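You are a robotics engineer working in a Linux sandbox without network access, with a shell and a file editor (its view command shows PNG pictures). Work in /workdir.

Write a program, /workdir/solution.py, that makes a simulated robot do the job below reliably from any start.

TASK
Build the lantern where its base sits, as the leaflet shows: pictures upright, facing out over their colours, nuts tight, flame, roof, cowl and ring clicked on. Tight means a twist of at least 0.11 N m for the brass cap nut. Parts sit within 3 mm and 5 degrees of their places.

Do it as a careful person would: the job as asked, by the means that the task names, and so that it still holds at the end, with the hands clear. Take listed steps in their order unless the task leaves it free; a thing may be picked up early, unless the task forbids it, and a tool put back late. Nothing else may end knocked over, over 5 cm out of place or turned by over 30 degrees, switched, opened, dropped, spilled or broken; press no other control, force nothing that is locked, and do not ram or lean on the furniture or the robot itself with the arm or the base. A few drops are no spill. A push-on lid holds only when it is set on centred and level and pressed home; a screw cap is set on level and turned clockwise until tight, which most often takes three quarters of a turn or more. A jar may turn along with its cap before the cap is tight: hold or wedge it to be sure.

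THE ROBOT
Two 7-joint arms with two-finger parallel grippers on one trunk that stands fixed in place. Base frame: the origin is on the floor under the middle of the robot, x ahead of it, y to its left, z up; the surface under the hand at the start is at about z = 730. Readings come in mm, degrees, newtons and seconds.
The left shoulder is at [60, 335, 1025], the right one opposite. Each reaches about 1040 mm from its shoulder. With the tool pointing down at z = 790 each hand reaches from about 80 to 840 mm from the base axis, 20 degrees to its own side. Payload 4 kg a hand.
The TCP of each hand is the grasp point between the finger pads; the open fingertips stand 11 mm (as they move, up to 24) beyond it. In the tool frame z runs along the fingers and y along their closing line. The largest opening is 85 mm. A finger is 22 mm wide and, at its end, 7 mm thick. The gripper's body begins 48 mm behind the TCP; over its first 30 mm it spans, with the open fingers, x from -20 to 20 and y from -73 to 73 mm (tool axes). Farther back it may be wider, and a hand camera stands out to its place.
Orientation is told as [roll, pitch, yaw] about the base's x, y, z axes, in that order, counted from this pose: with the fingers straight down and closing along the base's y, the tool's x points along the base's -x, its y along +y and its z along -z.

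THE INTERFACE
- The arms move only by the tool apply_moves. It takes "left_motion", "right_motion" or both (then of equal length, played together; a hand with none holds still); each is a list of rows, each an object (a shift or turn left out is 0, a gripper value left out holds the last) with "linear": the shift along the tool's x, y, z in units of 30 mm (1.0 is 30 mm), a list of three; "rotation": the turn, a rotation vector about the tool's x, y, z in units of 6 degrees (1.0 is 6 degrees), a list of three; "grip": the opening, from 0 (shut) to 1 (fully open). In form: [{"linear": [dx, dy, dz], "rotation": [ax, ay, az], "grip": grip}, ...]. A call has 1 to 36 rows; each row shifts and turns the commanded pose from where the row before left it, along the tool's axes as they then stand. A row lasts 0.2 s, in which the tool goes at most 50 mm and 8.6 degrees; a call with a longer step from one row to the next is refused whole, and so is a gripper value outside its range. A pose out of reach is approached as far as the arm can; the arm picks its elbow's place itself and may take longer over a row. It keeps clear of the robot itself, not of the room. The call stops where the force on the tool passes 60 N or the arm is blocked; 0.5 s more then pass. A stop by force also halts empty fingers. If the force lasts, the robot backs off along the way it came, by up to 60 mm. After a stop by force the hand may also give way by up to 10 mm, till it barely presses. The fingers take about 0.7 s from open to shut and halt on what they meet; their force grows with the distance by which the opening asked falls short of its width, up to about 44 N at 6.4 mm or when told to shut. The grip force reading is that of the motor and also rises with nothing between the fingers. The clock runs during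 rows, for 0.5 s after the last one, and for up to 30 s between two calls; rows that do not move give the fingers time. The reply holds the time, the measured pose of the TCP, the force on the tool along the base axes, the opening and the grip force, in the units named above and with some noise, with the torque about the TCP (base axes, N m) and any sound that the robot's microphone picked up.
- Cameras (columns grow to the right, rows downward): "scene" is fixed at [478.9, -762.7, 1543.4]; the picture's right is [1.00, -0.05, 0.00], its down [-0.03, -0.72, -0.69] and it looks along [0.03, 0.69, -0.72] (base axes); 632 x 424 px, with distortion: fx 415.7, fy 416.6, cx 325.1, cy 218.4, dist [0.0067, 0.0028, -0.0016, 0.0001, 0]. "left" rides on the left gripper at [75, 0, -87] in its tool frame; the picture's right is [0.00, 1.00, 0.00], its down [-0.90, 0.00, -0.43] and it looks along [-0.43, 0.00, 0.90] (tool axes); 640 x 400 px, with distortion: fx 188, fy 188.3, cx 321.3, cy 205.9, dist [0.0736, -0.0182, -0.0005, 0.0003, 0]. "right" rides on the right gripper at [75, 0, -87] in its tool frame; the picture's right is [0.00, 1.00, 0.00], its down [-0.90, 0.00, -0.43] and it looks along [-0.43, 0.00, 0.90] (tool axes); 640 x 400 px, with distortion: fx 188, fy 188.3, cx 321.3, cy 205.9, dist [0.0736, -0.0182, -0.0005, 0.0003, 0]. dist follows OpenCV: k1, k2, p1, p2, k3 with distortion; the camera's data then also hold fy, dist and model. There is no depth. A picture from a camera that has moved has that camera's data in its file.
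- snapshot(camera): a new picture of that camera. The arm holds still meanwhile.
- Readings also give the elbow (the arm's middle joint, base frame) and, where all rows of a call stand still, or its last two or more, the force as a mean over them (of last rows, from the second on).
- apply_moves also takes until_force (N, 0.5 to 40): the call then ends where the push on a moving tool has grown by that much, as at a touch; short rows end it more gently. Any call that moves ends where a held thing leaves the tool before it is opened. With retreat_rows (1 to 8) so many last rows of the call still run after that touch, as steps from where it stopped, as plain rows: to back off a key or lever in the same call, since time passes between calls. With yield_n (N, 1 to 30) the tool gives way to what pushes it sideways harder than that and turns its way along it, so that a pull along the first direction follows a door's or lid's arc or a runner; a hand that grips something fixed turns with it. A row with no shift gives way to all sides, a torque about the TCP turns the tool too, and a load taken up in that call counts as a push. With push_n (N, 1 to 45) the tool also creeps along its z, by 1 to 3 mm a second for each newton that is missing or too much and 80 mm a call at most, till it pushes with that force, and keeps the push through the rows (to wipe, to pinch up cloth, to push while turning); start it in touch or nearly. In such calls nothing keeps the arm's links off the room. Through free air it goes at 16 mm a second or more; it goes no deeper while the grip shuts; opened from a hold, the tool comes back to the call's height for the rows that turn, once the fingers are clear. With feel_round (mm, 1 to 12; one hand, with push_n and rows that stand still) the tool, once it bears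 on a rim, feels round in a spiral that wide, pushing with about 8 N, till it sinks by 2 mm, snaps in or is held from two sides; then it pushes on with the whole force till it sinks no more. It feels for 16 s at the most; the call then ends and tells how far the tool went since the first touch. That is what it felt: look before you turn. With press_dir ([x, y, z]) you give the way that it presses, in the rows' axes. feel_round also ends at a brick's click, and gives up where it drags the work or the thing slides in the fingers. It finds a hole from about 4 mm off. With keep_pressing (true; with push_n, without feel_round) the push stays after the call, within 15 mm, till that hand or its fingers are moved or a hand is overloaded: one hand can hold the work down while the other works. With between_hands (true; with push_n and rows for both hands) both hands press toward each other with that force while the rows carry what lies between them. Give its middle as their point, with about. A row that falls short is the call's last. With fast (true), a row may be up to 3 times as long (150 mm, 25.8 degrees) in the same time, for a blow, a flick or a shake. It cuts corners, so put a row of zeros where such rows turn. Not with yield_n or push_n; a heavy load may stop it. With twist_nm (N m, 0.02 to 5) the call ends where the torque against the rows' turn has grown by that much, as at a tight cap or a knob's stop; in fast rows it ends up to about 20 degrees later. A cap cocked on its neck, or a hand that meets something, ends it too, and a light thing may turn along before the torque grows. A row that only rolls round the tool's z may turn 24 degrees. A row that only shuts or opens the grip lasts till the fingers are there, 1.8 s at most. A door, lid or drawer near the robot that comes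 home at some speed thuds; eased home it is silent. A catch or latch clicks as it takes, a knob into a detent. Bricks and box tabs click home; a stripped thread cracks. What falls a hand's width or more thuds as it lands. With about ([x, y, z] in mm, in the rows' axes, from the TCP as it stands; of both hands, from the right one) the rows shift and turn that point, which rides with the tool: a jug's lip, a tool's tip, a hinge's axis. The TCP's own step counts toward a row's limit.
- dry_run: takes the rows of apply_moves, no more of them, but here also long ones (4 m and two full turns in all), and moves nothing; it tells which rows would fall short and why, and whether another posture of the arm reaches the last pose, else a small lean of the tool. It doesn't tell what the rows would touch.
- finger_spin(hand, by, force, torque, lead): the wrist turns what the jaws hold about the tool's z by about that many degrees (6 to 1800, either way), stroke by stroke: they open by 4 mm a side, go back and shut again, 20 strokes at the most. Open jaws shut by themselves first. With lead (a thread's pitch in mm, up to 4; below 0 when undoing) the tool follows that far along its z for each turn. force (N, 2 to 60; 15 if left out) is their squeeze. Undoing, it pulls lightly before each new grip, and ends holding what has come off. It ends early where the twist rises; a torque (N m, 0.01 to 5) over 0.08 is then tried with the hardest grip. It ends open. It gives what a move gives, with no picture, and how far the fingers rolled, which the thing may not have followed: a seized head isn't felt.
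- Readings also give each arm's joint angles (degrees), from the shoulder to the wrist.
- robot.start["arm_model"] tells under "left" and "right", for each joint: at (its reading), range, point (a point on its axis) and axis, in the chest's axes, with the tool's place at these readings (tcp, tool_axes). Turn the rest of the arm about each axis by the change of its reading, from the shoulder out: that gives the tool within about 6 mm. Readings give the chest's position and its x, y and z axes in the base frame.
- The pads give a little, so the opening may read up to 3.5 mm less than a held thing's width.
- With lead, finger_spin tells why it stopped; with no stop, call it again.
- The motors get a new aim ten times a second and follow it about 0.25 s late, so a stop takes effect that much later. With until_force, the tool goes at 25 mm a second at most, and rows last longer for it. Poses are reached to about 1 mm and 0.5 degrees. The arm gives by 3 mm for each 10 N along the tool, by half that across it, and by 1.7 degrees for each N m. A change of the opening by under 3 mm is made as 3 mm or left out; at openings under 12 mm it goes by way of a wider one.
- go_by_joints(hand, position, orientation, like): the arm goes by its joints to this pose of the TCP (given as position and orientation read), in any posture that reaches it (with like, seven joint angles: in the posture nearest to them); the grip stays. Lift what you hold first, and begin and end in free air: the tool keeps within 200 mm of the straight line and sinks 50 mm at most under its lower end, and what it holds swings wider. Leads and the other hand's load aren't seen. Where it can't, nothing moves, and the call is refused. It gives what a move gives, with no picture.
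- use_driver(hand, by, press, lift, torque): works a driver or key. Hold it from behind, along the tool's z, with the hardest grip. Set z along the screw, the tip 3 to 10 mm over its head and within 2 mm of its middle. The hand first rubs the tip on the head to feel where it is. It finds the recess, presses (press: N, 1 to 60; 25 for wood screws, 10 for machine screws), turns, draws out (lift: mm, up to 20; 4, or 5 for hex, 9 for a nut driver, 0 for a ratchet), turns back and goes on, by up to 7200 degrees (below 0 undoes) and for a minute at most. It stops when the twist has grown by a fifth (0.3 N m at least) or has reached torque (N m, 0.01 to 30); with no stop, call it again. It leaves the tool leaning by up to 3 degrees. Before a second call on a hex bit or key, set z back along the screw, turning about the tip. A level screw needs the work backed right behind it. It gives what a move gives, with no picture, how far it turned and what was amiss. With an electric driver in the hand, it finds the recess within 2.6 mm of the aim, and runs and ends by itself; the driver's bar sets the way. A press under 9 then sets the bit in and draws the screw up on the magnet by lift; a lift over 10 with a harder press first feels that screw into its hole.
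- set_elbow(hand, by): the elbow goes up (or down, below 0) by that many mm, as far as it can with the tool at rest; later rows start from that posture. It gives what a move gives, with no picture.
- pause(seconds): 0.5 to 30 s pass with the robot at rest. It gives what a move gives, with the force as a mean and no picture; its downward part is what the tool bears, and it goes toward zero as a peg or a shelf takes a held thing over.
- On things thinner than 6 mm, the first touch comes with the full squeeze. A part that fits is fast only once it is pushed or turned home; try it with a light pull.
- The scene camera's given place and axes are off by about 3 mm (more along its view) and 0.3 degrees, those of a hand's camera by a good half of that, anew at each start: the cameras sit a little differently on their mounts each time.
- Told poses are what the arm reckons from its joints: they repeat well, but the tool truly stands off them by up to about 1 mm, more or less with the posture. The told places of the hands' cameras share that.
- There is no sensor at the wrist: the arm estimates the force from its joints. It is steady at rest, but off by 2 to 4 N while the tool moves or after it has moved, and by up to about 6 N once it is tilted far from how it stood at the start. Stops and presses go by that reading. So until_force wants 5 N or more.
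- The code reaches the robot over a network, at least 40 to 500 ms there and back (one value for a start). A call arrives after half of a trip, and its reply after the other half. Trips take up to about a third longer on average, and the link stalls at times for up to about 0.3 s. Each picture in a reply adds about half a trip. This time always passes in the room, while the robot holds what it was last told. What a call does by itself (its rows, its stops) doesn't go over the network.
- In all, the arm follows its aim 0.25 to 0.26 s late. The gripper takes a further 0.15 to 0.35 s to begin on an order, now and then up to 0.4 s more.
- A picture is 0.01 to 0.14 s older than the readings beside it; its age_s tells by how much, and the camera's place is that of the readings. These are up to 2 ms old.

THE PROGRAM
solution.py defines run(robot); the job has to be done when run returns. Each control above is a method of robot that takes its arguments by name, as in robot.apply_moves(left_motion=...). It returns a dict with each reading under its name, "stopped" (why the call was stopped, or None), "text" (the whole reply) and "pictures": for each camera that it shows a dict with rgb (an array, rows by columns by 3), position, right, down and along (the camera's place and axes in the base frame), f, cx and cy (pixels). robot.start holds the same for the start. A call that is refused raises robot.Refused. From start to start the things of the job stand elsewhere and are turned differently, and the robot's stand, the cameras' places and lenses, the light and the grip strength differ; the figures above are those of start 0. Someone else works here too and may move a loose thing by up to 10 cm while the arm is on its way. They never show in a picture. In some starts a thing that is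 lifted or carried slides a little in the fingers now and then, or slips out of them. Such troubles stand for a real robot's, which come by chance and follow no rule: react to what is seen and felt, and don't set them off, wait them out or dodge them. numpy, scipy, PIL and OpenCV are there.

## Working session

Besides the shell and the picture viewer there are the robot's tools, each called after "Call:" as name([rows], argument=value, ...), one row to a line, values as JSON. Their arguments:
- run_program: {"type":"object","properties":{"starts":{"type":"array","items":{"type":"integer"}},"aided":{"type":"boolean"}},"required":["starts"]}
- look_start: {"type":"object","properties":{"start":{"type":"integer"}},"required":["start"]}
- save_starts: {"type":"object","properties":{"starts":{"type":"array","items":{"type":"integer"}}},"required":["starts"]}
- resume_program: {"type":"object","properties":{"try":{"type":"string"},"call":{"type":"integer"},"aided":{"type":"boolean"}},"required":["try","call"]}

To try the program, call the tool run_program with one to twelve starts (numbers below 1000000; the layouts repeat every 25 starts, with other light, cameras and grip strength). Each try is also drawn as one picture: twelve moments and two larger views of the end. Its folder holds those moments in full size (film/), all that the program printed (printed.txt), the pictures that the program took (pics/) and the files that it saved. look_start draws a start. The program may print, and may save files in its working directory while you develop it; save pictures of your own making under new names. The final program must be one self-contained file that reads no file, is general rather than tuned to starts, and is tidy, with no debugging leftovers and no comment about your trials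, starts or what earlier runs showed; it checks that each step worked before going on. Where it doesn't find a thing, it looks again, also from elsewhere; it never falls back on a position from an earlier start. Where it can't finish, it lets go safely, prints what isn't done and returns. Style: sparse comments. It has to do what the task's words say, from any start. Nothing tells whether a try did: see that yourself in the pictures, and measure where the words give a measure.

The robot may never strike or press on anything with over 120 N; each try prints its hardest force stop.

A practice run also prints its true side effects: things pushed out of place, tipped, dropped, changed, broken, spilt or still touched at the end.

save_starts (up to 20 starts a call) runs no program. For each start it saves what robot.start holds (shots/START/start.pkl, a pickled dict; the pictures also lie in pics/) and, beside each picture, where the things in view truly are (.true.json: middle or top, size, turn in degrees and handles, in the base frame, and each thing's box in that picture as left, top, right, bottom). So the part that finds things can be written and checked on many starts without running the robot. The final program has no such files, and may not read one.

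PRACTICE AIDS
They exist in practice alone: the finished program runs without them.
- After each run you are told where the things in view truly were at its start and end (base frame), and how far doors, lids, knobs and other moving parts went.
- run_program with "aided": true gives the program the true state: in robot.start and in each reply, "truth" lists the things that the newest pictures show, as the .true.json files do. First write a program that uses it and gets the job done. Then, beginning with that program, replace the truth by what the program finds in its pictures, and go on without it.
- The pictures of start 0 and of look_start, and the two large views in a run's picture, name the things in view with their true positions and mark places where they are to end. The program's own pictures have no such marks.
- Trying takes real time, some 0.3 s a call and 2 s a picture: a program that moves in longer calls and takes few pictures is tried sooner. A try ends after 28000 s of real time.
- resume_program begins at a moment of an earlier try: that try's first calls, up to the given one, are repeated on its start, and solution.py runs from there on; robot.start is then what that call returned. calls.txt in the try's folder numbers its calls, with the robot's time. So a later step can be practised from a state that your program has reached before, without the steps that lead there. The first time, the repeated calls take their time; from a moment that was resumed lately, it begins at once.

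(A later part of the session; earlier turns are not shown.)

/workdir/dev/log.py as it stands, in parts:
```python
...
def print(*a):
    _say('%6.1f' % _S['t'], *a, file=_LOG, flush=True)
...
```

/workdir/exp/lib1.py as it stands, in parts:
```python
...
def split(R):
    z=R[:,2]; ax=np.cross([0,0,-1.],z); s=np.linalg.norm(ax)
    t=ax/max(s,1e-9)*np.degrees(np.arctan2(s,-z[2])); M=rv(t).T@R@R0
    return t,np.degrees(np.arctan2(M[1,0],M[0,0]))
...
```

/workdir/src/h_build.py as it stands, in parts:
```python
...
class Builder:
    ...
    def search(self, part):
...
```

```bash
cd /workdir && cat > /tmp/a.py <<'E'
import glob,re,collections,numpy as np
R=[]
for f in sorted(glob.glob('/workdir/runs/018_start*/log.txt')+glob.glob('/workdir/runs/02[13789]_start*/log.txt')):
    run=f.split('/')[-2]; picks=[]; cur=None
    for l in open(f):
        if m:=re.search(r' ([lr]) (\w+) \d+ (?:\{.*?\})? *\[(.*?)\] \[(.*?)\].* g ([\d.-]+) ([\d.-]+)',l):
            if m[2]=='pick': picks.append((np.array(m[3].split(),float),np.array(m[4].split(),float),float(m[5]),float(m[6])))
            if cur and m[1]==cur['side']:
                if m[2]=='release': cur['end']='ok'; cur=None
                else: cur['gaps'].append(float(m[5])); cur['where']=m[2]
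        if m:=re.search(r'PICKED ring (\w).* width ([\d.]+)',l):
            cur=dict(run=run,t=l.split()[0],side=m[1],w=float(m[2]),o=picks[-1][1],z=picks[-2][0][2],dz=picks[-1][0][2]-picks[-2][0][2],gaps=[picks[-1][2]],end='?'); R.append(cur)
        if 'missed the ring' in l or 'ring slipped' in l:
            if cur: cur['end']='slip '+cur['where']; cur=None
            else:
                k=max(i for i,p in enumerate(picks) if p[3]>20) if any(p[3]>20 for p in picks[-4:]) else -1
                R.append(dict(run=run,t=l.split()[0],w=min((4.4,17.8,40.4,54.6),key=lambda w:min(abs(picks[k-1][2]-w-18),abs(picks[k-1][2]-w-8))),o=picks[k][1],z=picks[k-1][0][2],dz=picks[k][0][2]-picks[k-1][0][2],gaps=[picks[k][2]],end='miss' if 'missed' in l else 'slip lift'))
print(sorted(collections.Counter((r['w'],r['end']) for r in R).items()))
for r in sorted(R,key=lambda r:r['o'][1]):
    if r['w']==40.4: print(r['run'],r['t'],r['o'][:2],r['z'],'%.1f'%r['dz'],r['gaps'][0],min(r['gaps']),r['end'])
E
python /tmp/a.py
```

```text
[((4.4, 'ok'), 39), ((4.4, 'slip lift'), 2), ((17.8, '?'), 1), ((17.8, 'ok'), 22), ((17.8, 'slip move'), 1), ((40.4, 'miss'), 9), ((40.4, 'ok'), 33), ((40.4, 'slip lift'), 1), ((40.4, 'slip move'), 4)]
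023_start614 2706.5 [  2.1 -55.6] 760.9 0.4 40.0 39.7 ok
027_start822 2681.8 [ -2.9 -48.5] 753.8 0.5 40.0 40.0 ok
029_start801 2068.2 [  1.3 -47. ] 762.4 0.4 39.9 39.9 ok
029_start824 2543.4 [  0. -47.] 761.3 0.2 39.9 39.9 ok
029_start805 2318.5 [  0.3 -46.9] 761.7 0.0 40.0 28.8 slip move
027_start805 2502.4 [ -0.1 -46.7] 761.7 0.6 40.0 40.0 ok
027_start801 2660.8 [ -1.2 -46.6] 761.6 1.3 39.9 0.0 slip move
023_start615 2456.7 [ -2.1 -46.2] 762.1 0.3 40.2 40.2 ok
027_start804 2539.9 [ -0.5 -46.2] 761.0 1.3 40.0 40.0 ok
023_start611 2248.9 [  2.3 -45.9] 761.7 1.5 40.0 40.0 ok
029_start807 1793.3 [  1.4 -45.9] 763.0 0.1 40.0 21.2 slip move
023_start601 2849.6 [ -1.3 -45.7] 761.4 1.5 40.0 40.0 ok
018_start300 2895.7 [ -9.7 -45.1] 757.8 6.4 9.9 9.9 miss
029_start807 1854.6 [  1.5 -43.9] 764.3 -0.5 40.4 40.4 ok
028_start800 3335.2 [-11.5 -43.8] 758.8 4.2 8.2 8.2 miss
028_start810 3546.8 [  5.6 -41. ] 764.3 0.4 40.3 40.3 ok
029_start815 1862.7 [  0.5 -38.1] 762.9 0.7 40.0 40.0 ok
018_start324 2571.5 [  0.3 -38. ] 763.1 2.2 4.3 4.3 miss
018_start324 2532.4 [  0.2 -37.9] 762.8 2.7 4.3 4.3 miss
027_start814 2567.3 [ -0.7 -37.9] 763.0 0.4 40.0 40.0 ok
029_start819 2325.9 [ -0.8 -37.8] 762.8 2.3 6.0 6.0 miss
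029_start824 2420.8 [ -1.8 -37.8] 763.0 1.6 0.0 0.0 miss
027_start808 2458.0 [ -0.9 -37.4] 763.2 0.7 40.0 39.7 ok
027_start821 2444.9 [ -1.  -37.4] 763.0 1.2 40.0 40.0 ok
023_start608 2659.5 [ -1.5 -37.3] 763.5 0.3 39.9 39.9 ok
027_start801 2719.4 [ -2.6 -37.3] 764.0 0.2 40.3 39.9 ok
029_start810 2020.6 [  1.6 -37.1] 762.4 2.1 4.4 4.4 miss
029_start810 2104.3 [ -0.1 -35.8] 762.5 1.4 40.0 40.0 ok
023_start624 2776.8 [ -4.9 -34.4] 764.7 0.7 4.5 4.5 miss
027_start820 2609.9 [  0.  -33.6] 761.6 2.0 39.9 39.3 ok
023_start618 2287.1 [-1.1 37.4] 763.8 0.4 40.0 40.0 ok
023_start624 2822.9 [-1.2 37.7] 763.2 0.4 40.0 40.0 ok
027_start818 2477.2 [ 0.1 37.8] 763.1 0.1 40.0 40.0 ok
029_start823 1958.7 [-0.5 38.6] 763.4 0.1 40.0 40.0 ok
029_start805 2384.3 [ 0.1 47.1] 760.5 2.2 40.0 40.0 ok
023_start612 2486.5 [ 0.8 47.2] 761.8 0.4 40.0 40.0 ok
029_start819 2279.2 [-0.8 47.3] 761.5 1.8 4.4 4.4 miss
029_start812 2150.2 [ 0.6 49.8] 760.8 2.1 39.7 39.7 ok
029_start822 2137.3 [-13.4  53.8] 755.2 0.2 40.4 40.4 ok
029_start822 2032.7 [ 2.1 55.1] 751.5 1.2 39.6 39.2 ok
029_start809 2041.8 [-0.5 55.6] 760.5 0.6 39.9 39.9 slip lift
023_start605 2534.3 [-2.3 55.9] 760.6 1.0 39.9 39.9 ok
029_start809 2179.9 [-1.  56.2] 760.4 0.4 39.9 39.9 ok
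029_start819 2385.8 [ 0.4 64.7] 757.7 1.1 40.0 40.0 ok
029_start809 2104.8 [-1.  64.8] 758.4 0.3 39.9 20.8 slip move
023_start622 2332.3 [10.  65.3] 750.4 0.5 39.9 39.9 ok
023_start609 2597.6 [ 0.3 65.9] 757.5 0.9 40.0 40.0 ok
```

```bash
cd /workdir && ls && wc -l src/*.py && diff -rq src old/src_029; grep -n "Pinch(" src/c_parts.py
```

```text
__pycache__
dev
exp
old
pics
runs
shots
solution.py
src
start0
tools
   289 src/a_geometry.py
    50 src/b_hand.py
   184 src/c_parts.py
   284 src/d_view.py
   312 src/e_find.py
   242 src/f_arm.py
   257 src/g_plan.py
   541 src/h_build.py
  2159 total
41:    return Pinch(width, (-7 if any(skews) else -20, 7), 180, stances, 0.5, cost)
56:           colour='brass', pinch=Pinch(48, (0, 23)), tilts=(0, 90, 180))
58:            colour='cream', pinch=Pinch(38, (0, 40)), tilts=(0, 90, 180))
60:               colour='blue', pinch=Pinch(26, (0, 48.5)), tilts=(0, 90))
63:             colour='cream', pinch=Pinch(38, (0, 23)), tilts=(0, 90, 128))
68:            colour='wood', pinch=Pinch(20, (100, 126), 90), tilts=(0, 90), folds=4, reversible=True,
69:            pinches_lying=[Pinch(20, (100, 126), 90, [shift(-z * Z) for z in (0, 25, 50)]),
70:                           Pinch(22.5, (100, 126), 90, [shift(-z * Z) @ turn(skew * Z) for z in (0, 25, 50)
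74:             pinch=Pinch(3, (86, 116), 180, [shift(x * X) for x in (0, -10, 10, -20, 20)]),
78:             colour='teal', pinch=Pinch(27, (0, 8), 90, [shift(y * Y) for y in (-54.5, 54.5)]), tilts=(0,), folds=4)
81:           colour='brass', pinch=Pinch(20.8, (0, 13)), tilts=(0, 90, 180),
82:           pinches_lying=[Pinch(20.8, (0, 13)),
83:                          Pinch(23.2, (-7, 7), 15, [shift(8 * Z) @ turn(skew * X) for skew in (-40, -18, 18, 40)],
87:            colour='copper', pinch=Pinch(38, (40, 61)), tilts=(0, 123))
89:            plain=[cylinder(3.2, 19, 28)], colour='teal', pinch=Pinch(50, (0, 10)), tilts=(0, 141))
92:            pinch=Pinch(4.4, (17, 54), 180),
93:            pinches_lying=[Pinch(40.4, (29, 37), 180, [turn(90 * Z)], -0.5), Pinch(17.8, (0, 15)),
94:                           Pinch(54.6, (-3, 3), 180, [shift(26 * Z) @ turn(100 * X) @ turn(90 * Y) @ flip
```

```bash
cd /workdir && cat src/c_parts.py
```

```text
# ---------------------------------------------------------------- the kit
# Places are told from the middle of the base's top, with x towards the blue mark.

QUARTERS = [turn(90 * k * Z) for k in range(4)]
TABLE, BOARD = -29.0, -20.0
BOARD_LOW, BOARD_HIGH = np.array([-200.0, -370.0]), np.array([140.0, 370.0])
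ROD, ROD_TOP, THREAD, PITCH = 55.0, 136.5, 5.3, 0.8
STRIPE, RACK_HEIGHT, PEG_HEIGHT = 11.6, 20.0, 36.0
PANEL_SIDES = [shift(58 * Z) @ turn(90 * k * Y) @ shift(-58 * Z) for k in range(4)]
CORNERS = [(ROD, -ROD), (ROD, ROD), (-ROD, -ROD), (-ROD, ROD)]


def fourfold(edges):
    points, tangents = join(edges)
    return [(carry(quarter, points), carry(quarter, tangents)) for quarter in QUARTERS]


def outline(corners, step):
    return [line(a, b, step) for a, b in zip(corners, corners[1:])]


def cylinder(radius, low, high, x=0, y=0):
    return Lathe([(0, low), (radius, low), (radius, high), (0, high)], shift(x, y, 0))


class Pinch:
    """Where the fingers find a part `width` wide: along the `span` of each stance's z, every `spin` degrees."""

    def __init__(self, width, span, spin=10, stances=(np.eye(4),), clearance=1.4, cost=0):
        self.width, self.span, self.stances, self.clearance, self.cost = width, span, stances, clearance, cost
        self.spins = np.array([turn(degrees * Z) for degrees in range(0, 360, spin)])


def edge_pinch(width, skews, cost):
    """A pinch anywhere on a panel's rim; with a skew, one finger can get under a panel that lies."""
    rim = [side @ shift(x, 0, 58 + high - 7) for side, (wide, high) in zip(PANEL_SIDES, [(48, 58), (58, 48)] * 2)
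           for x in np.linspace(9 - wide, wide - 9, 5)]
    stances = combined(rim, [turn(skew * X) for skew in skews])
    return Pinch(width, (-7 if any(skews) else -20, 7), 180, stances, 0.5, cost)


class Kind(Shape):
    """A sort of part with its foot at z = 0. It looks the same `folds` times about z and can rest at the `tilts`."""

    def __init__(self, *solids, colour, pinch, tilts, folds=36, pinches_lying=(), plain=(), marks=(), reversible=False):
        super().__init__(*solids, *plain, marks=marks)
        self.colour, self.coloured, self.tilts, self.folds = colour, Shape(*solids), tilts, folds
        self.pinch, self.pinches_lying, self.foot = pinch, pinches_lying or [pinch], self.hulls[0][:, 1].max()
        self.repeats = [turn(360 / folds * k * Z) for k in range(folds)]
        self.flips = [np.eye(4), shift(2 * self.centre) @ turn(180 * X)][:1 + reversible]


CUP = Kind(Lathe([(0, 0), (24, 0), (24, 23), (19.5, 23), (19.5, 4), (0, 4)]),
           colour='brass', pinch=Pinch(48, (0, 23)), tilts=(0, 90, 180))
BODY = Kind(Lathe([(0, 0), (19, 0), (19, 40), (13.3, 40), (13.3, 4), (0, 4)]),
            colour='cream', pinch=Pinch(38, (0, 40)), tilts=(0, 90, 180))
BATTERY = Kind(cylinder(13, 0, 34.5), plain=[cylinder(13, 34.5, 48.5), cylinder(4, 48, 50)],
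               colour='blue', pinch=Pinch(26, (0, 48.5)), tilts=(0, 90))
FLAME = Kind(Lathe([(13.3, 0), (19, 0), (19, 23), (0, 23), (0, 17), (13.3, 17)]),
             plain=[Lathe([(0, 22), (3.2, 22), (3.2, 26), (5.7, 32), (0.6, 47), (0, 47)], smooth=(2, 3, 4))],
             colour='cream', pinch=Pinch(38, (0, 23)), tilts=(0, 90, 128))
POST = Kind(Box((-10, -10, 0), (10, 10, 126), spacing=(1.7, 1.7, 9)),
            marks=[circle(3.1, 126 * Z)] + fourfold(
                outline([(10, 2.3, 126), (6, 2.3, 126), (6, -2.3, 126), (10, -2.3, 126)], 2)
                + [line((10, y, 0), (10, y, 126), 12) for y in (-2.3, 2.3)]),
            colour='wood', pinch=Pinch(20, (100, 126), 90), tilts=(0, 90), folds=4, reversible=True,
            pinches_lying=[Pinch(20, (100, 126), 90, [shift(-z * Z) for z in (0, 25, 50)]),
                           Pinch(22.5, (100, 126), 90, [shift(-z * Z) @ turn(skew * Z) for z in (0, 25, 50)
                                                        for skew in (-20, 20)], cost=2)])
PANEL = Kind(Box((-48, -1.5, 0), (48, 1.5, 116)), colour='cream', tilts=(0,), folds=1,
             marks=[line((-48, 1.5, z), (48, 1.5, z), 4) for z in (STRIPE, 116 - STRIPE)],
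             pinch=Pinch(3, (86, 116), 180, [shift(x * X) for x in (0, -10, 10, -20, 20)]),
             pinches_lying=[edge_pinch(3, [0], 0), edge_pinch(6, [-16, 16], 0.8), edge_pinch(8, [-30, 30], 1.6),
                            edge_pinch(10, [-40, 40], 3)])
FRAME = Kind(Plate((-68, -68, 0), (68, 68, 8), 42), marks=fourfold([circle(3.5, (ROD, ROD, 8))]),
             colour='teal', pinch=Pinch(27, (0, 8), 90, [shift(y * Y) for y in (-54.5, 54.5)]), tilts=(0,), folds=4)
NUT = Kind(Lathe([(2.7, 0), (10.4, 0), (10.4, 13.2), (8.7, 17.3), (5.2, 19.1), (0, 19.7), (0, 11), (2.7, 11)],
                 smooth=(3, 4)),
           colour='brass', pinch=Pinch(20.8, (0, 13)), tilts=(0, 90, 180),
           pinches_lying=[Pinch(20.8, (0, 13)),
                          Pinch(23.2, (-7, 7), 15, [shift(8 * Z) @ turn(skew * X) for skew in (-40, -18, 18, 40)],
                                cost=1.5)])
ROOF = Kind(Lathe([(0, 0), (41.5, 0), (41.5, 7.5), (52, 7.5), (52, 10), (19, 39.5), (19, 61), (12, 61), (12, 68.5),
                   (0, 68.5)]),
            colour='copper', pinch=Pinch(38, (40, 61)), tilts=(0, 123))
COWL = Kind(Lathe([(12.3, 0), (25, 0), (25, 10), (19.4, 15.5), (9, 19.5), (0, 20), (0, 8), (12.3, 8)], smooth=(3, 4)),
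            plain=[cylinder(3.2, 19, 28)], colour='teal', pinch=Pinch(50, (0, 10)), tilts=(0, 141))
RING = Kind(Lathe([(3.4, 0), (8.9, 0), (8.9, 15), (0, 15), (0, 9), (3.4, 9)]),
            Hoop(17.8, 2.1, shift(34 * Z) @ turn(90 * X)), colour='brass', tilts=(0, 100), folds=2,
            pinch=Pinch(4.4, (17, 54), 180),
            pinches_lying=[Pinch(40.4, (29, 37), 180, [turn(90 * Z)], -0.5), Pinch(17.8, (0, 15)),
                           Pinch(54.6, (-3, 3), 180, [shift(26 * Z) @ turn(100 * X) @ turn(90 * Y) @ flip
                                                      for flip in QUARTERS[::2]], -1)])
BOXES = (POST, PANEL, FRAME)

BASE = Shape(Box((-74, -74, BOARD), (74, 74, -8)), Plate((-74, -74, -12), (74, 74, 0), 24.5))
BASE_BORDERS = join(fourfold([line((59.9, -28, 0.65), (59.9, 28, 0.65), 4)]
                             + [line((63, y, 0.65), (69, y, 0.65), 2) for y in (-31.55, 31.55)]))
BASE_EDGES = join(fourfold([line((74, 38 * s, 0), (74, 70 * s, 0), 4) for s in (-1, 1)]))
RODS = [Shape(cylinder(2.5, -8, ROD_TOP, x, y)) for x, y in CORNERS]
RACK = Shape(*(Box((-40, 2 * side, 0), (40, 14 * side, RACK_HEIGHT)) for side in (-1, 1)))
RACKS = [shift(x, y, BOARD) @ turn(90 * Z) for x in (-100, 5) for y in (190, 305)]
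PEG = Shape(cylinder(2.6, 0, PEG_HEIGHT))
PEGS = [shift(100, y, BOARD) for y in (155, 215, 275, 335)]
RAILS = [Shape(Box((x - 6, -370, BOARD), (x + 6, -200, -8))) for x in (30, 80)]
JIG = ([BASE, *RODS, *RAILS, Shape(cylinder(3, BOARD, BOARD + 9, -35, -135))]
       + [Shape(Box((74, -30, BOARD), (83, 30, -8), quarter)) for quarter in QUARTERS])
FLOORS = [Shape(Box((*BOARD_LOW, TABLE), (*BOARD_HIGH, BOARD))), *RAILS, BASE]
MARKS = ('blue', 'magenta', 'green', 'orange')


class Thing:
    def __init__(self, shape, pose=None):
        self.shape, self.pose = shape, pose

    @property
    def centre(self):
        return carry(self.pose, self.shape.centre)

    @property
    def top(self):
        return carry(self.pose, self.shape.corners)[:, 2].max()

    def hides(self, eye, points, margin):
        return self.shape.hides(local(self.pose, eye), local(self.pose, points), margin)


class Part(Thing):
    """It first meets its mates `entry` above its seat, and ends with its lowest `sunk` out of the fingers' reach.

    A part that clicks has a `knob`: its width, and the height of the shoulder under it that the fingertips press on.
    """

    def __init__(self, name, kind, seat, entry, sunk=0, mates=(), knob=None, stand=None, mark=None):
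        super().__init__(kind, stand)
        self.name, self.seat, self.entry, self.sunk = name, seat, entry, sunk
        self.mates, self.knob, self.mark = list(mates), knob, mark
        self.certain = stand is not None
        self.inspected = self.astray = self.placed = self.done = False
        self.origin, self.detours, self.tried, self.refuted = None, 0, [], []

    @property
    def spot(self):
        return carry(self.pose, self.shape.coloured.centre)

    @property
    def guided(self):
        """Whether it runs down a rod or grooves, which take it the last of the way by themselves."""
        return self.entry > 100

    @contextlib.contextmanager
    def bound_for(self, stand, pose):
        """Lets a pose in a rack or on a peg take the place of its seat for a while."""
        kept = self.seat, self.entry, self.mates
        self.seat, self.entry, self.mates = pose, stand.entry, [stand]
        try:
            yield
        finally:
            self.seat, self.entry, self.mates = kept


def leaflet(site):
    """The parts in the order of the leaflet's steps."""
    def at(*place):
        return site @ shift(*place)

    cup = Part('candle cup', CUP, at(0, 0, -8), 8, sunk=8)
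    body = Part('candle body', BODY, at(0, 0, -4), 19, sunk=19, mates=[cup])
    battery = Part('battery', BATTERY, at(0, 0, 0), 36, sunk=36, mates=[body])
    flame = Part('flame top', FLAME, at(0, 0, 36), 14, mates=[battery, body], knob=(11.4, 23))
    posts = [Part('post', POST, at(*corner, -8), ROD_TOP + 8, stand=site @ peg) for corner, peg in zip(CORNERS, PEGS)]
    panels = []
    for picture, mark in ('flower', 'magenta'), ('wave', 'blue'), ('sun', 'orange'), ('leaf', 'green'):
        seat = site @ QUARTERS[MARKS.index(mark)] @ shift(ROD * X) @ turn(-90 * Z)
        beside = [post for post in posts if apart(post.seat, seat)[0] < 70]
        panels.append(Part(picture + ' panel', PANEL, seat, 118, mates=beside, mark=mark))
    frame = Part('top frame', FRAME, at(0, 0, 118), ROD_TOP - 118, sunk=-11, stand=at(55, -285, -8))
    nuts = [Part('cap nut', NUT, at(x, y, 126 + THREAD), ROD_TOP - 126 - THREAD, sunk=-4) for x, y in CORNERS]
    roof = Part('roof', ROOF, at(0, 0, 118.5), 7.5, mates=[frame], knob=(24, 61))
    cowl = Part('cowl', COWL, at(0, 0, 179.5), 7.5, mates=[roof], knob=(6.4, 20))
    ring = Part('ring', RING, at(0, 0, 199.5) @ turn(90 * Z), 8, mates=[cowl], knob=(4.4, 15))
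    return [cup, body, battery, flame, *posts, *panels, frame, *nuts, roof, cowl, ring]
```

```bash
cd /workdir && cat src/g_plan.py
```

```text
# ---------------------------------------------------------------- planning

ROOMY, GRAZING = 14.0, -0.5
SLIDE = 15.0
BOARD_RIM = join(outline([(x, y, BOARD) for x, y in [BOARD_LOW, (BOARD_LOW[0], BOARD_HIGH[1]), BOARD_HIGH,
                                                     (BOARD_HIGH[0], BOARD_LOW[1]), BOARD_LOW]], 5))[0]
LEAFLET_ZONE = carry(turn(-68 * Y), plane((0, -400), (320, 400), 16, 0).reshape(-1, 3)) + TABLE * Z


class Space:
    """Tells how much room a shape has among things."""

    def __init__(self, scene, things):
        self.scene, self.things = scene, things
        self.points = np.vstack([carry(thing.pose, thing.shape.points) for thing in things]
                                + [carry(scene.site, BOARD_RIM), carry(scene.site, LEAFLET_ZONE + scene.depth * X)])

    def room(self, shape, pose, over_floor=0):
        points = coordinates(pose, self.points)
        near = points[:, (np.abs(points - shape.centre[:, None]) < shape.half[:, None] + 25).all(0)].T
        corners = carry(pose, shape.corners)
        return min(shape.distance(near).min() if len(near) else 25, 25,
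                   np.min(corners[:, 2] - self.scene.floor(corners)) + over_floor)

    def passage(self, gap, poses):
        """Least room for a hand on its way out into the open; its fingertips may come close to the floor."""
        least = np.inf
        for pose in poses:
            room = self.room(hand_shape(round(gap)), pose, 5)
            least = min(least, room)
            if not GRAZING <= room < 25:
                break
        return least

    def route(self, arm, goal, gap):
        """A path that rises, crosses and sinks to the goal with room to spare; the gap changes while it crosses."""
        def least_room(poses, gaps, enough, sag=0):
            riders = [(hand_shape(g), np.eye(4), 0) for g in set(np.round(gaps))]
            riders += [(arm.part.shape, arm.hold, sag * min(arm.part.shape.half[2] / 30, 1))] if arm.part else []
            least = np.inf
            for a, b in zip(poses, poses[1:]):
                for pose in straight(a, b, 16):
                    least = min([least] + [self.room(shape, raised(pose @ at, -low)) for shape, at, low in riders])
                    if least < enough:
                        return least
            return least

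        start, best = arm.aim, (0.5, None)
        heights = np.array([start[2, 3], goal[2, 3]])
        for pull, extra in itertools.product((0, 120), (None, 0, 25, 50, 80, 110, 150, 190, 240)):
            lifts = (0, 0) if extra is None else heights.max() + extra - heights
            first, last = (arm.eased(raised(pose, lift)) for pose, lift in zip((start, goal), lifts))
            across = arm.sweep(first, last)
            if pull:
                middle = shift(-pull * X) @ across[len(across) // 2]
                across = arm.sweep(first, middle) + arm.sweep(middle, last)
            room = least_room([first] + across, (arm.gap, gap), best[0], SLIDE)
            climbs = [([start, first], [arm.gap]), ([goal, last], [gap])]
            if room > best[0] and all(least_room(*climb, GRAZING) > GRAZING for climb in climbs):
                waiting = [last] * (6 - len(across)) if abs(gap - arm.gap) > 3 else []
                best = room, [first] + across + waiting + [goal, goal]
                if room >= ROOMY:
                    break
        if best[1] is None:
            raise NoWay(f'the {arm.side} hand has no clear way')
        return best[1]

    def viewpoints(self, arm, targets, through, distance, slant, unlike=(), bother=lambda pose: 0):
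        """Poses, the best first, from which the camera sees the targets at about this slant and unlike other lines."""
        middle, queue = np.mean(targets, 0), []
        for yaw, lean, inward, far in itertools.product(range(0, 360, 30), (-20, 0, 20, 40, 60, 75), (2, 22),
                                                        (1, 1.3, 1.7, 2.3)):
            pose = tool_pose(0 * Z, yaw, lean)
            sight = carry(pose @ turn(-inward * Y), Z)
            pose = shift(middle - far * distance * sight - carry(pose, CAMERA_AT)) @ pose
            if arm.strain(pose) < 1:
                cost = arm.strain(pose) + 3 * far + abs(angle(sight, -Z) - slant) / 20 + apart(arm.aim, pose)[1] / 120
                cost += bother(pose) + sum(3 * (sight @ unit(other)) ** 4 for other in unlike)
                heapq.heappush(queue, (cost, len(queue), False, pose))
        screens = [thing for thing in self.things if thing not in through]
        while queue and queue[0][0] < np.inf:
            cost, index, checked, pose = heapq.heappop(queue)
            if checked:
                yield pose
            elif self.room(hand_shape(FULL_GAP), pose) > ROOMY + 4:
                hidden = np.any([screen.hides(carry(pose, CAMERA_AT), targets, 0) for screen in screens], 0)
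                heapq.heappush(queue, (cost + 8 * hidden.mean(), index, True, pose))


@functools.lru_cache(None)
def attitude_on(pinch, stance, pitch):
    return pinch.stances[stance] @ tool_pose(np.mean(pinch.span) * Z, 0, pitch)


@functools.lru_cache(None)
def grips(kind, pinch, stance, pitch):
    """Tool poses on the part that leave the fingers free to shut, the longest line of contact first."""
    attitude = attitude_on(pinch, stance, pitch)
    across, depth, _ = plane((-21, -15), (21, 27), 1.4, 0).reshape(-1, 3).T[..., None]
    tip = fingertip(pinch.width)
    x, _, z = np.outer(attitude[2, :3], spaced(*pinch.span, 1) - np.mean(pinch.span))
    margins = np.minimum(11 - np.abs(x - across), 16 - np.abs(depth - z - 16))
    worth = np.sum(0.7 * ramp(margins, 0, 4) + 0.3 * ramp(margins, 4, 9), 1)
    order = np.argsort(-worth)[:np.sum(worth > 3)]
    across, depth, worth = across[order], depth[order], worth[order]
    x, y, z = local(attitude, kind.points).T
    beside = np.abs(np.abs(y) - pinch.width / 2 - 12.2) < 10
    fouled = ((np.abs(x[beside] - across) < 13) & (z[beside] < depth + 2)).any(1)
    fouled |= ((np.abs(x - across) < 20) & (z < depth - tip - 44)).any(1)
    poses = np.tile(attitude, (len(worth), 1, 1))
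    poses[:, :3, 3] = carry(attitude, np.c_[across, 0 * across, depth - tip])
    return poses[~fouled], worth[~fouled]


def cramp(room):
    return np.inf if room < GRAZING else (max(6 - room, 0) / 3) ** 2 + 3 * (room < 1)


def backed(pose, distance):
    return pose @ shift(-distance * Z)


def effort(arm, tools, lift):
    """Cost of working at tool poses and leaving them, endless where the arm cannot."""
    strain = arm.strain(np.array([tools, raised(tools, lift)])).max(0)
    lean, crossing = np.arccos(np.clip(-tools[..., 2, 2], -1, 1)), np.maximum(-arm.sign * arm.wrist(tools)[..., 1], 0)
    return np.where(strain < 1, strain + 0.9 * lean ** 2 + 3 * tools[..., 2, 1] ** 2 + crossing / 150, np.inf)


class Transfer:
    """One way to take a part and bring it to a goal."""

    def __init__(self, arm, kind, grip, width, cost):
        self.arm, self.grip, self.width, self.cost = arm, grip, width, cost
        self.lifted, self.thickness = grip, width
        self.opening = self.goal = None
        if kind is PANEL:  # it swings flat against the pads as it is lifted
            pads = carry(grip, (fingertip(width) - 6) * Z)
            square = turn(swing(grip[:3, 1], np.sign(grip[1, 1]) * Y))
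            self.lifted, self.thickness = shift(pads * (1, 0, 1)) @ square @ shift(-pads) @ grip, kind.pinch.width


def possible_grips(scene, arms, part, pinch, step, clear):
    """Grips whose fingertips keep off the floor here and, as `clear` tells, off what lies under the goal."""
    tip = fingertip(pinch.width)
    tips = np.transpose([(x, side * (pinch.width / 2 + out), tip - back, 1) for x in (-11, 11) for side in (-1, 1)
                         for out, back in [(0, 0), (12, 0), (18, 8)]])
    for stance, pitch in itertools.product(range(len(pinch.stances)), range(-180, 180, step)):
        roughs = backed(part.pose @ pinch.spins @ attitude_on(pinch, stance, pitch), 15)
        handy = (np.abs(roughs[:, 2, 1]) < (1 if part.shape is PANEL else 0.55)) & (roughs[:, 2, 2] < -0.4)
        able = np.transpose([handy & (arm.strain(roughs) < 2) for arm in arms])
        for k in np.flatnonzero(able.any(1)):
            poses, worth = grips(part.shape, pinch, stance, pitch)
            on_part = np.swapaxes(pinch.spins[k] @ poses @ tips, 1, 2)[..., :3]
            corners, approach = carry(part.pose, on_part), roughs[k, :3, 2] @ part.pose[:3, :3]
            room = np.minimum(corners[..., 2] - scene.floor(corners, 2), clear(on_part, approach))
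            roomy = np.flatnonzero(room.min(1) > pinch.clearance)
            for index, side in itertools.product(roomy[:1], np.flatnonzero(able[k])):
                grip, lever = pinch.spins[k] @ poses[index], min(norm(pinch.stances[stance][:2, 3]), 20)
                cost = pinch.cost + 12 / worth[index] + lever / 25 + effort(arms[side], part.pose @ grip, 25)
                cost += sum(np.less(apart(part.pose @ grip, tool), 30).all() for tool in part.tried)
                yield Transfer(arms[side], part.shape, grip, pinch.width, cost)


def plan_transfer(arms, part, goals, space, sunk=0, entry=0, step=9):
    """The easiest transfer of the part to one of the goals, lowered by `entry` to end `sunk` deep; or None."""
    upright = goals[0][2, 2] > 0.9

    def clear_at_goal(points, approach):
        if upright:
            return points[..., 2] - sunk
        up = goals[np.argmin(goals[:, 2, :3] @ approach), 2, :3]
        return points @ up - np.min(part.shape.corners @ up) - sunk

    best, goals = None, np.array(goals)
    lying = part.pose[2, 2] < 0.7 or entry == RACK_HEIGHT
    pinches = part.shape.pinches_lying if lying else [part.shape.pinch]
    transfers = [transfer for pinch in pinches
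                 for transfer in possible_grips(space.scene, arms, part, pinch, step, clear_at_goal)]
    for transfer in sorted(transfers, key=lambda option: option.cost):
        arm, tool, bound = transfer.arm, part.pose @ transfer.grip, best.cost if best else 12
        if transfer.cost >= bound:
            break
        ends = goals @ transfer.lifted
        level = np.flatnonzero((ends[:, 2, 2] < -0.4) & (np.abs(ends[:, 2, 1]) < np.abs(ends[:, 2, 1]).min() + 0.05))
        rolls = np.abs(arm.posture(ends[level])[2] - arm.posture(tool)[2])
        options = sorted(zip(effort(arm, ends[level], entry + 15) + rolls / 500, level))
        if not options or transfer.cost + options[0][0] >= bound or space.passage(transfer.width + 8, [tool]) < GRAZING:
            continue
        way = [arm.eased(withdrawn(tool, distance)) for distance in (0, 12, 28, 45)]
        way += [arm.eased(raised(way[-1], height)) for height in range(16, 130, 16)]
        cramped, transfer.opening = min((cramp(space.passage(opening, way)) + cost, opening)
                                        for opening, cost in [(transfer.width + 18, 0), (transfer.width + 8, 0.5)])
        transfer.cost, taking = bound, transfer.cost + cramped
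        for cost, k in options:
            if taking + cost < transfer.cost:
                way = [raised(ends[k], height) for height in np.arange(0, entry + 130, 14)]
                cost += taking + cramp(space.passage(transfer.width + 10, way)) / 4
                if cost < transfer.cost:
                    transfer.cost, transfer.goal, best = cost, goals[k], transfer
    if step > 3 and not (best and best.cost < 5):
        return plan_transfer(arms, part, goals, space, sunk, entry, 3)
    return best


def free_spots(space, near):
    """The most open places on either half of the board, away from tall things above all."""
    spots = []
    for side in -1, 1:
        half = plane((BOARD_LOW[0] + 55, 0), (30, 320), 12, BOARD).reshape(-1, 3) * (1, side, 1)
        grid = carry(space.scene.site, half)
        offsets = space.points[space.points[:, 2] > grid[0, 2] + 2][::6] - grid[:, None]
        gaps = norm(offsets[..., :2], axis=2)
        worth = (4 * np.minimum(gaps.min(1), 60) + np.minimum((gaps - offsets[..., 2]).min(1), 75)
                 - norm(grid - near, axis=1) / 20)
        for _ in range(2):
            index = np.argmax(worth)
            if gaps[index].min() > 38:
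                spots.append((worth[index], grid[index]))
            worth[norm(grid - grid[index], axis=1) < 60] = -np.inf
    return [spot for _, spot in sorted(spots, key=lambda spot: -spot[0])]


def plan_racking(arms, panel, space):
    """A transfer to an empty rack that leaves a toppled panel as near to upright as it can."""
    racks = [rack for rack in space.scene.site @ RACKS if space.room(PANEL, raised(rack, 25)) > 3]
    racked = abs(panel.pose[2, 1]) < 0.2 and any(norm(local(rack, panel.centre)[:2] / (30, 8)) < 1 for rack in racks)
    options = []
    for quarters, sides in enumerate([PANEL_SIDES[:1], raised(PANEL_SIDES[1::2], -10), PANEL_SIDES[2:3]]):
        if racks and not (racked and 90 * quarters > max(angle(panel.pose[:3, 2], Z) - 45, 0)):
            goals = combined(racks, QUARTERS[::2], sides)
            if transfer := plan_transfer(arms, panel, goals, space, RACK_HEIGHT, RACK_HEIGHT):
                transfer.cost += 2 * quarters
                options.append(transfer)
    return min(options, key=lambda transfer: transfer.cost, default=None)


def plan_detour(arms, part, space):
    """A transfer to an open place: upright if that is easy, or else lying crosswise, which is easy to stand up."""
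    if part.shape is PANEL:
        return plan_racking(arms, part, space)
    kind, spots, best = part.shape, free_spots(space, part.centre), None
    upright = [turn(yaw * Z) for yaw in range(0, 360, 30)]
    crosswise = [turn(yaw * Z) @ turn(tilt * X) @ repeat for yaw in (-25, 0, 25, 155, 180, 205)
                 for tilt in kind.tilts[1:2] for repeat in kind.repeats]
    elsewhere = [spot for spot in spots if norm(spot - part.centre) > 45][:1 if part.detours else None]
    for attitudes, places, drop, bother in [(upright, spots, 0, 0), (upright, spots, 3.5, 1.2),
                                            (crosswise, elsewhere, 1.5, 4.5 + 2 * part.detours)]:
        if attitudes and places and not (best and best.cost < bother + 1):
            poses = [space.scene.laid(kind, attitude, places[0]) for attitude in attitudes]
            goals = [shift(place - places[0] + drop * Z) @ pose for place in places for pose in poses]
            if transfer := plan_transfer(arms, part, goals, space, -drop):
                transfer.cost += bother
                best = best if best and best.cost < transfer.cost else transfer
    return best
```

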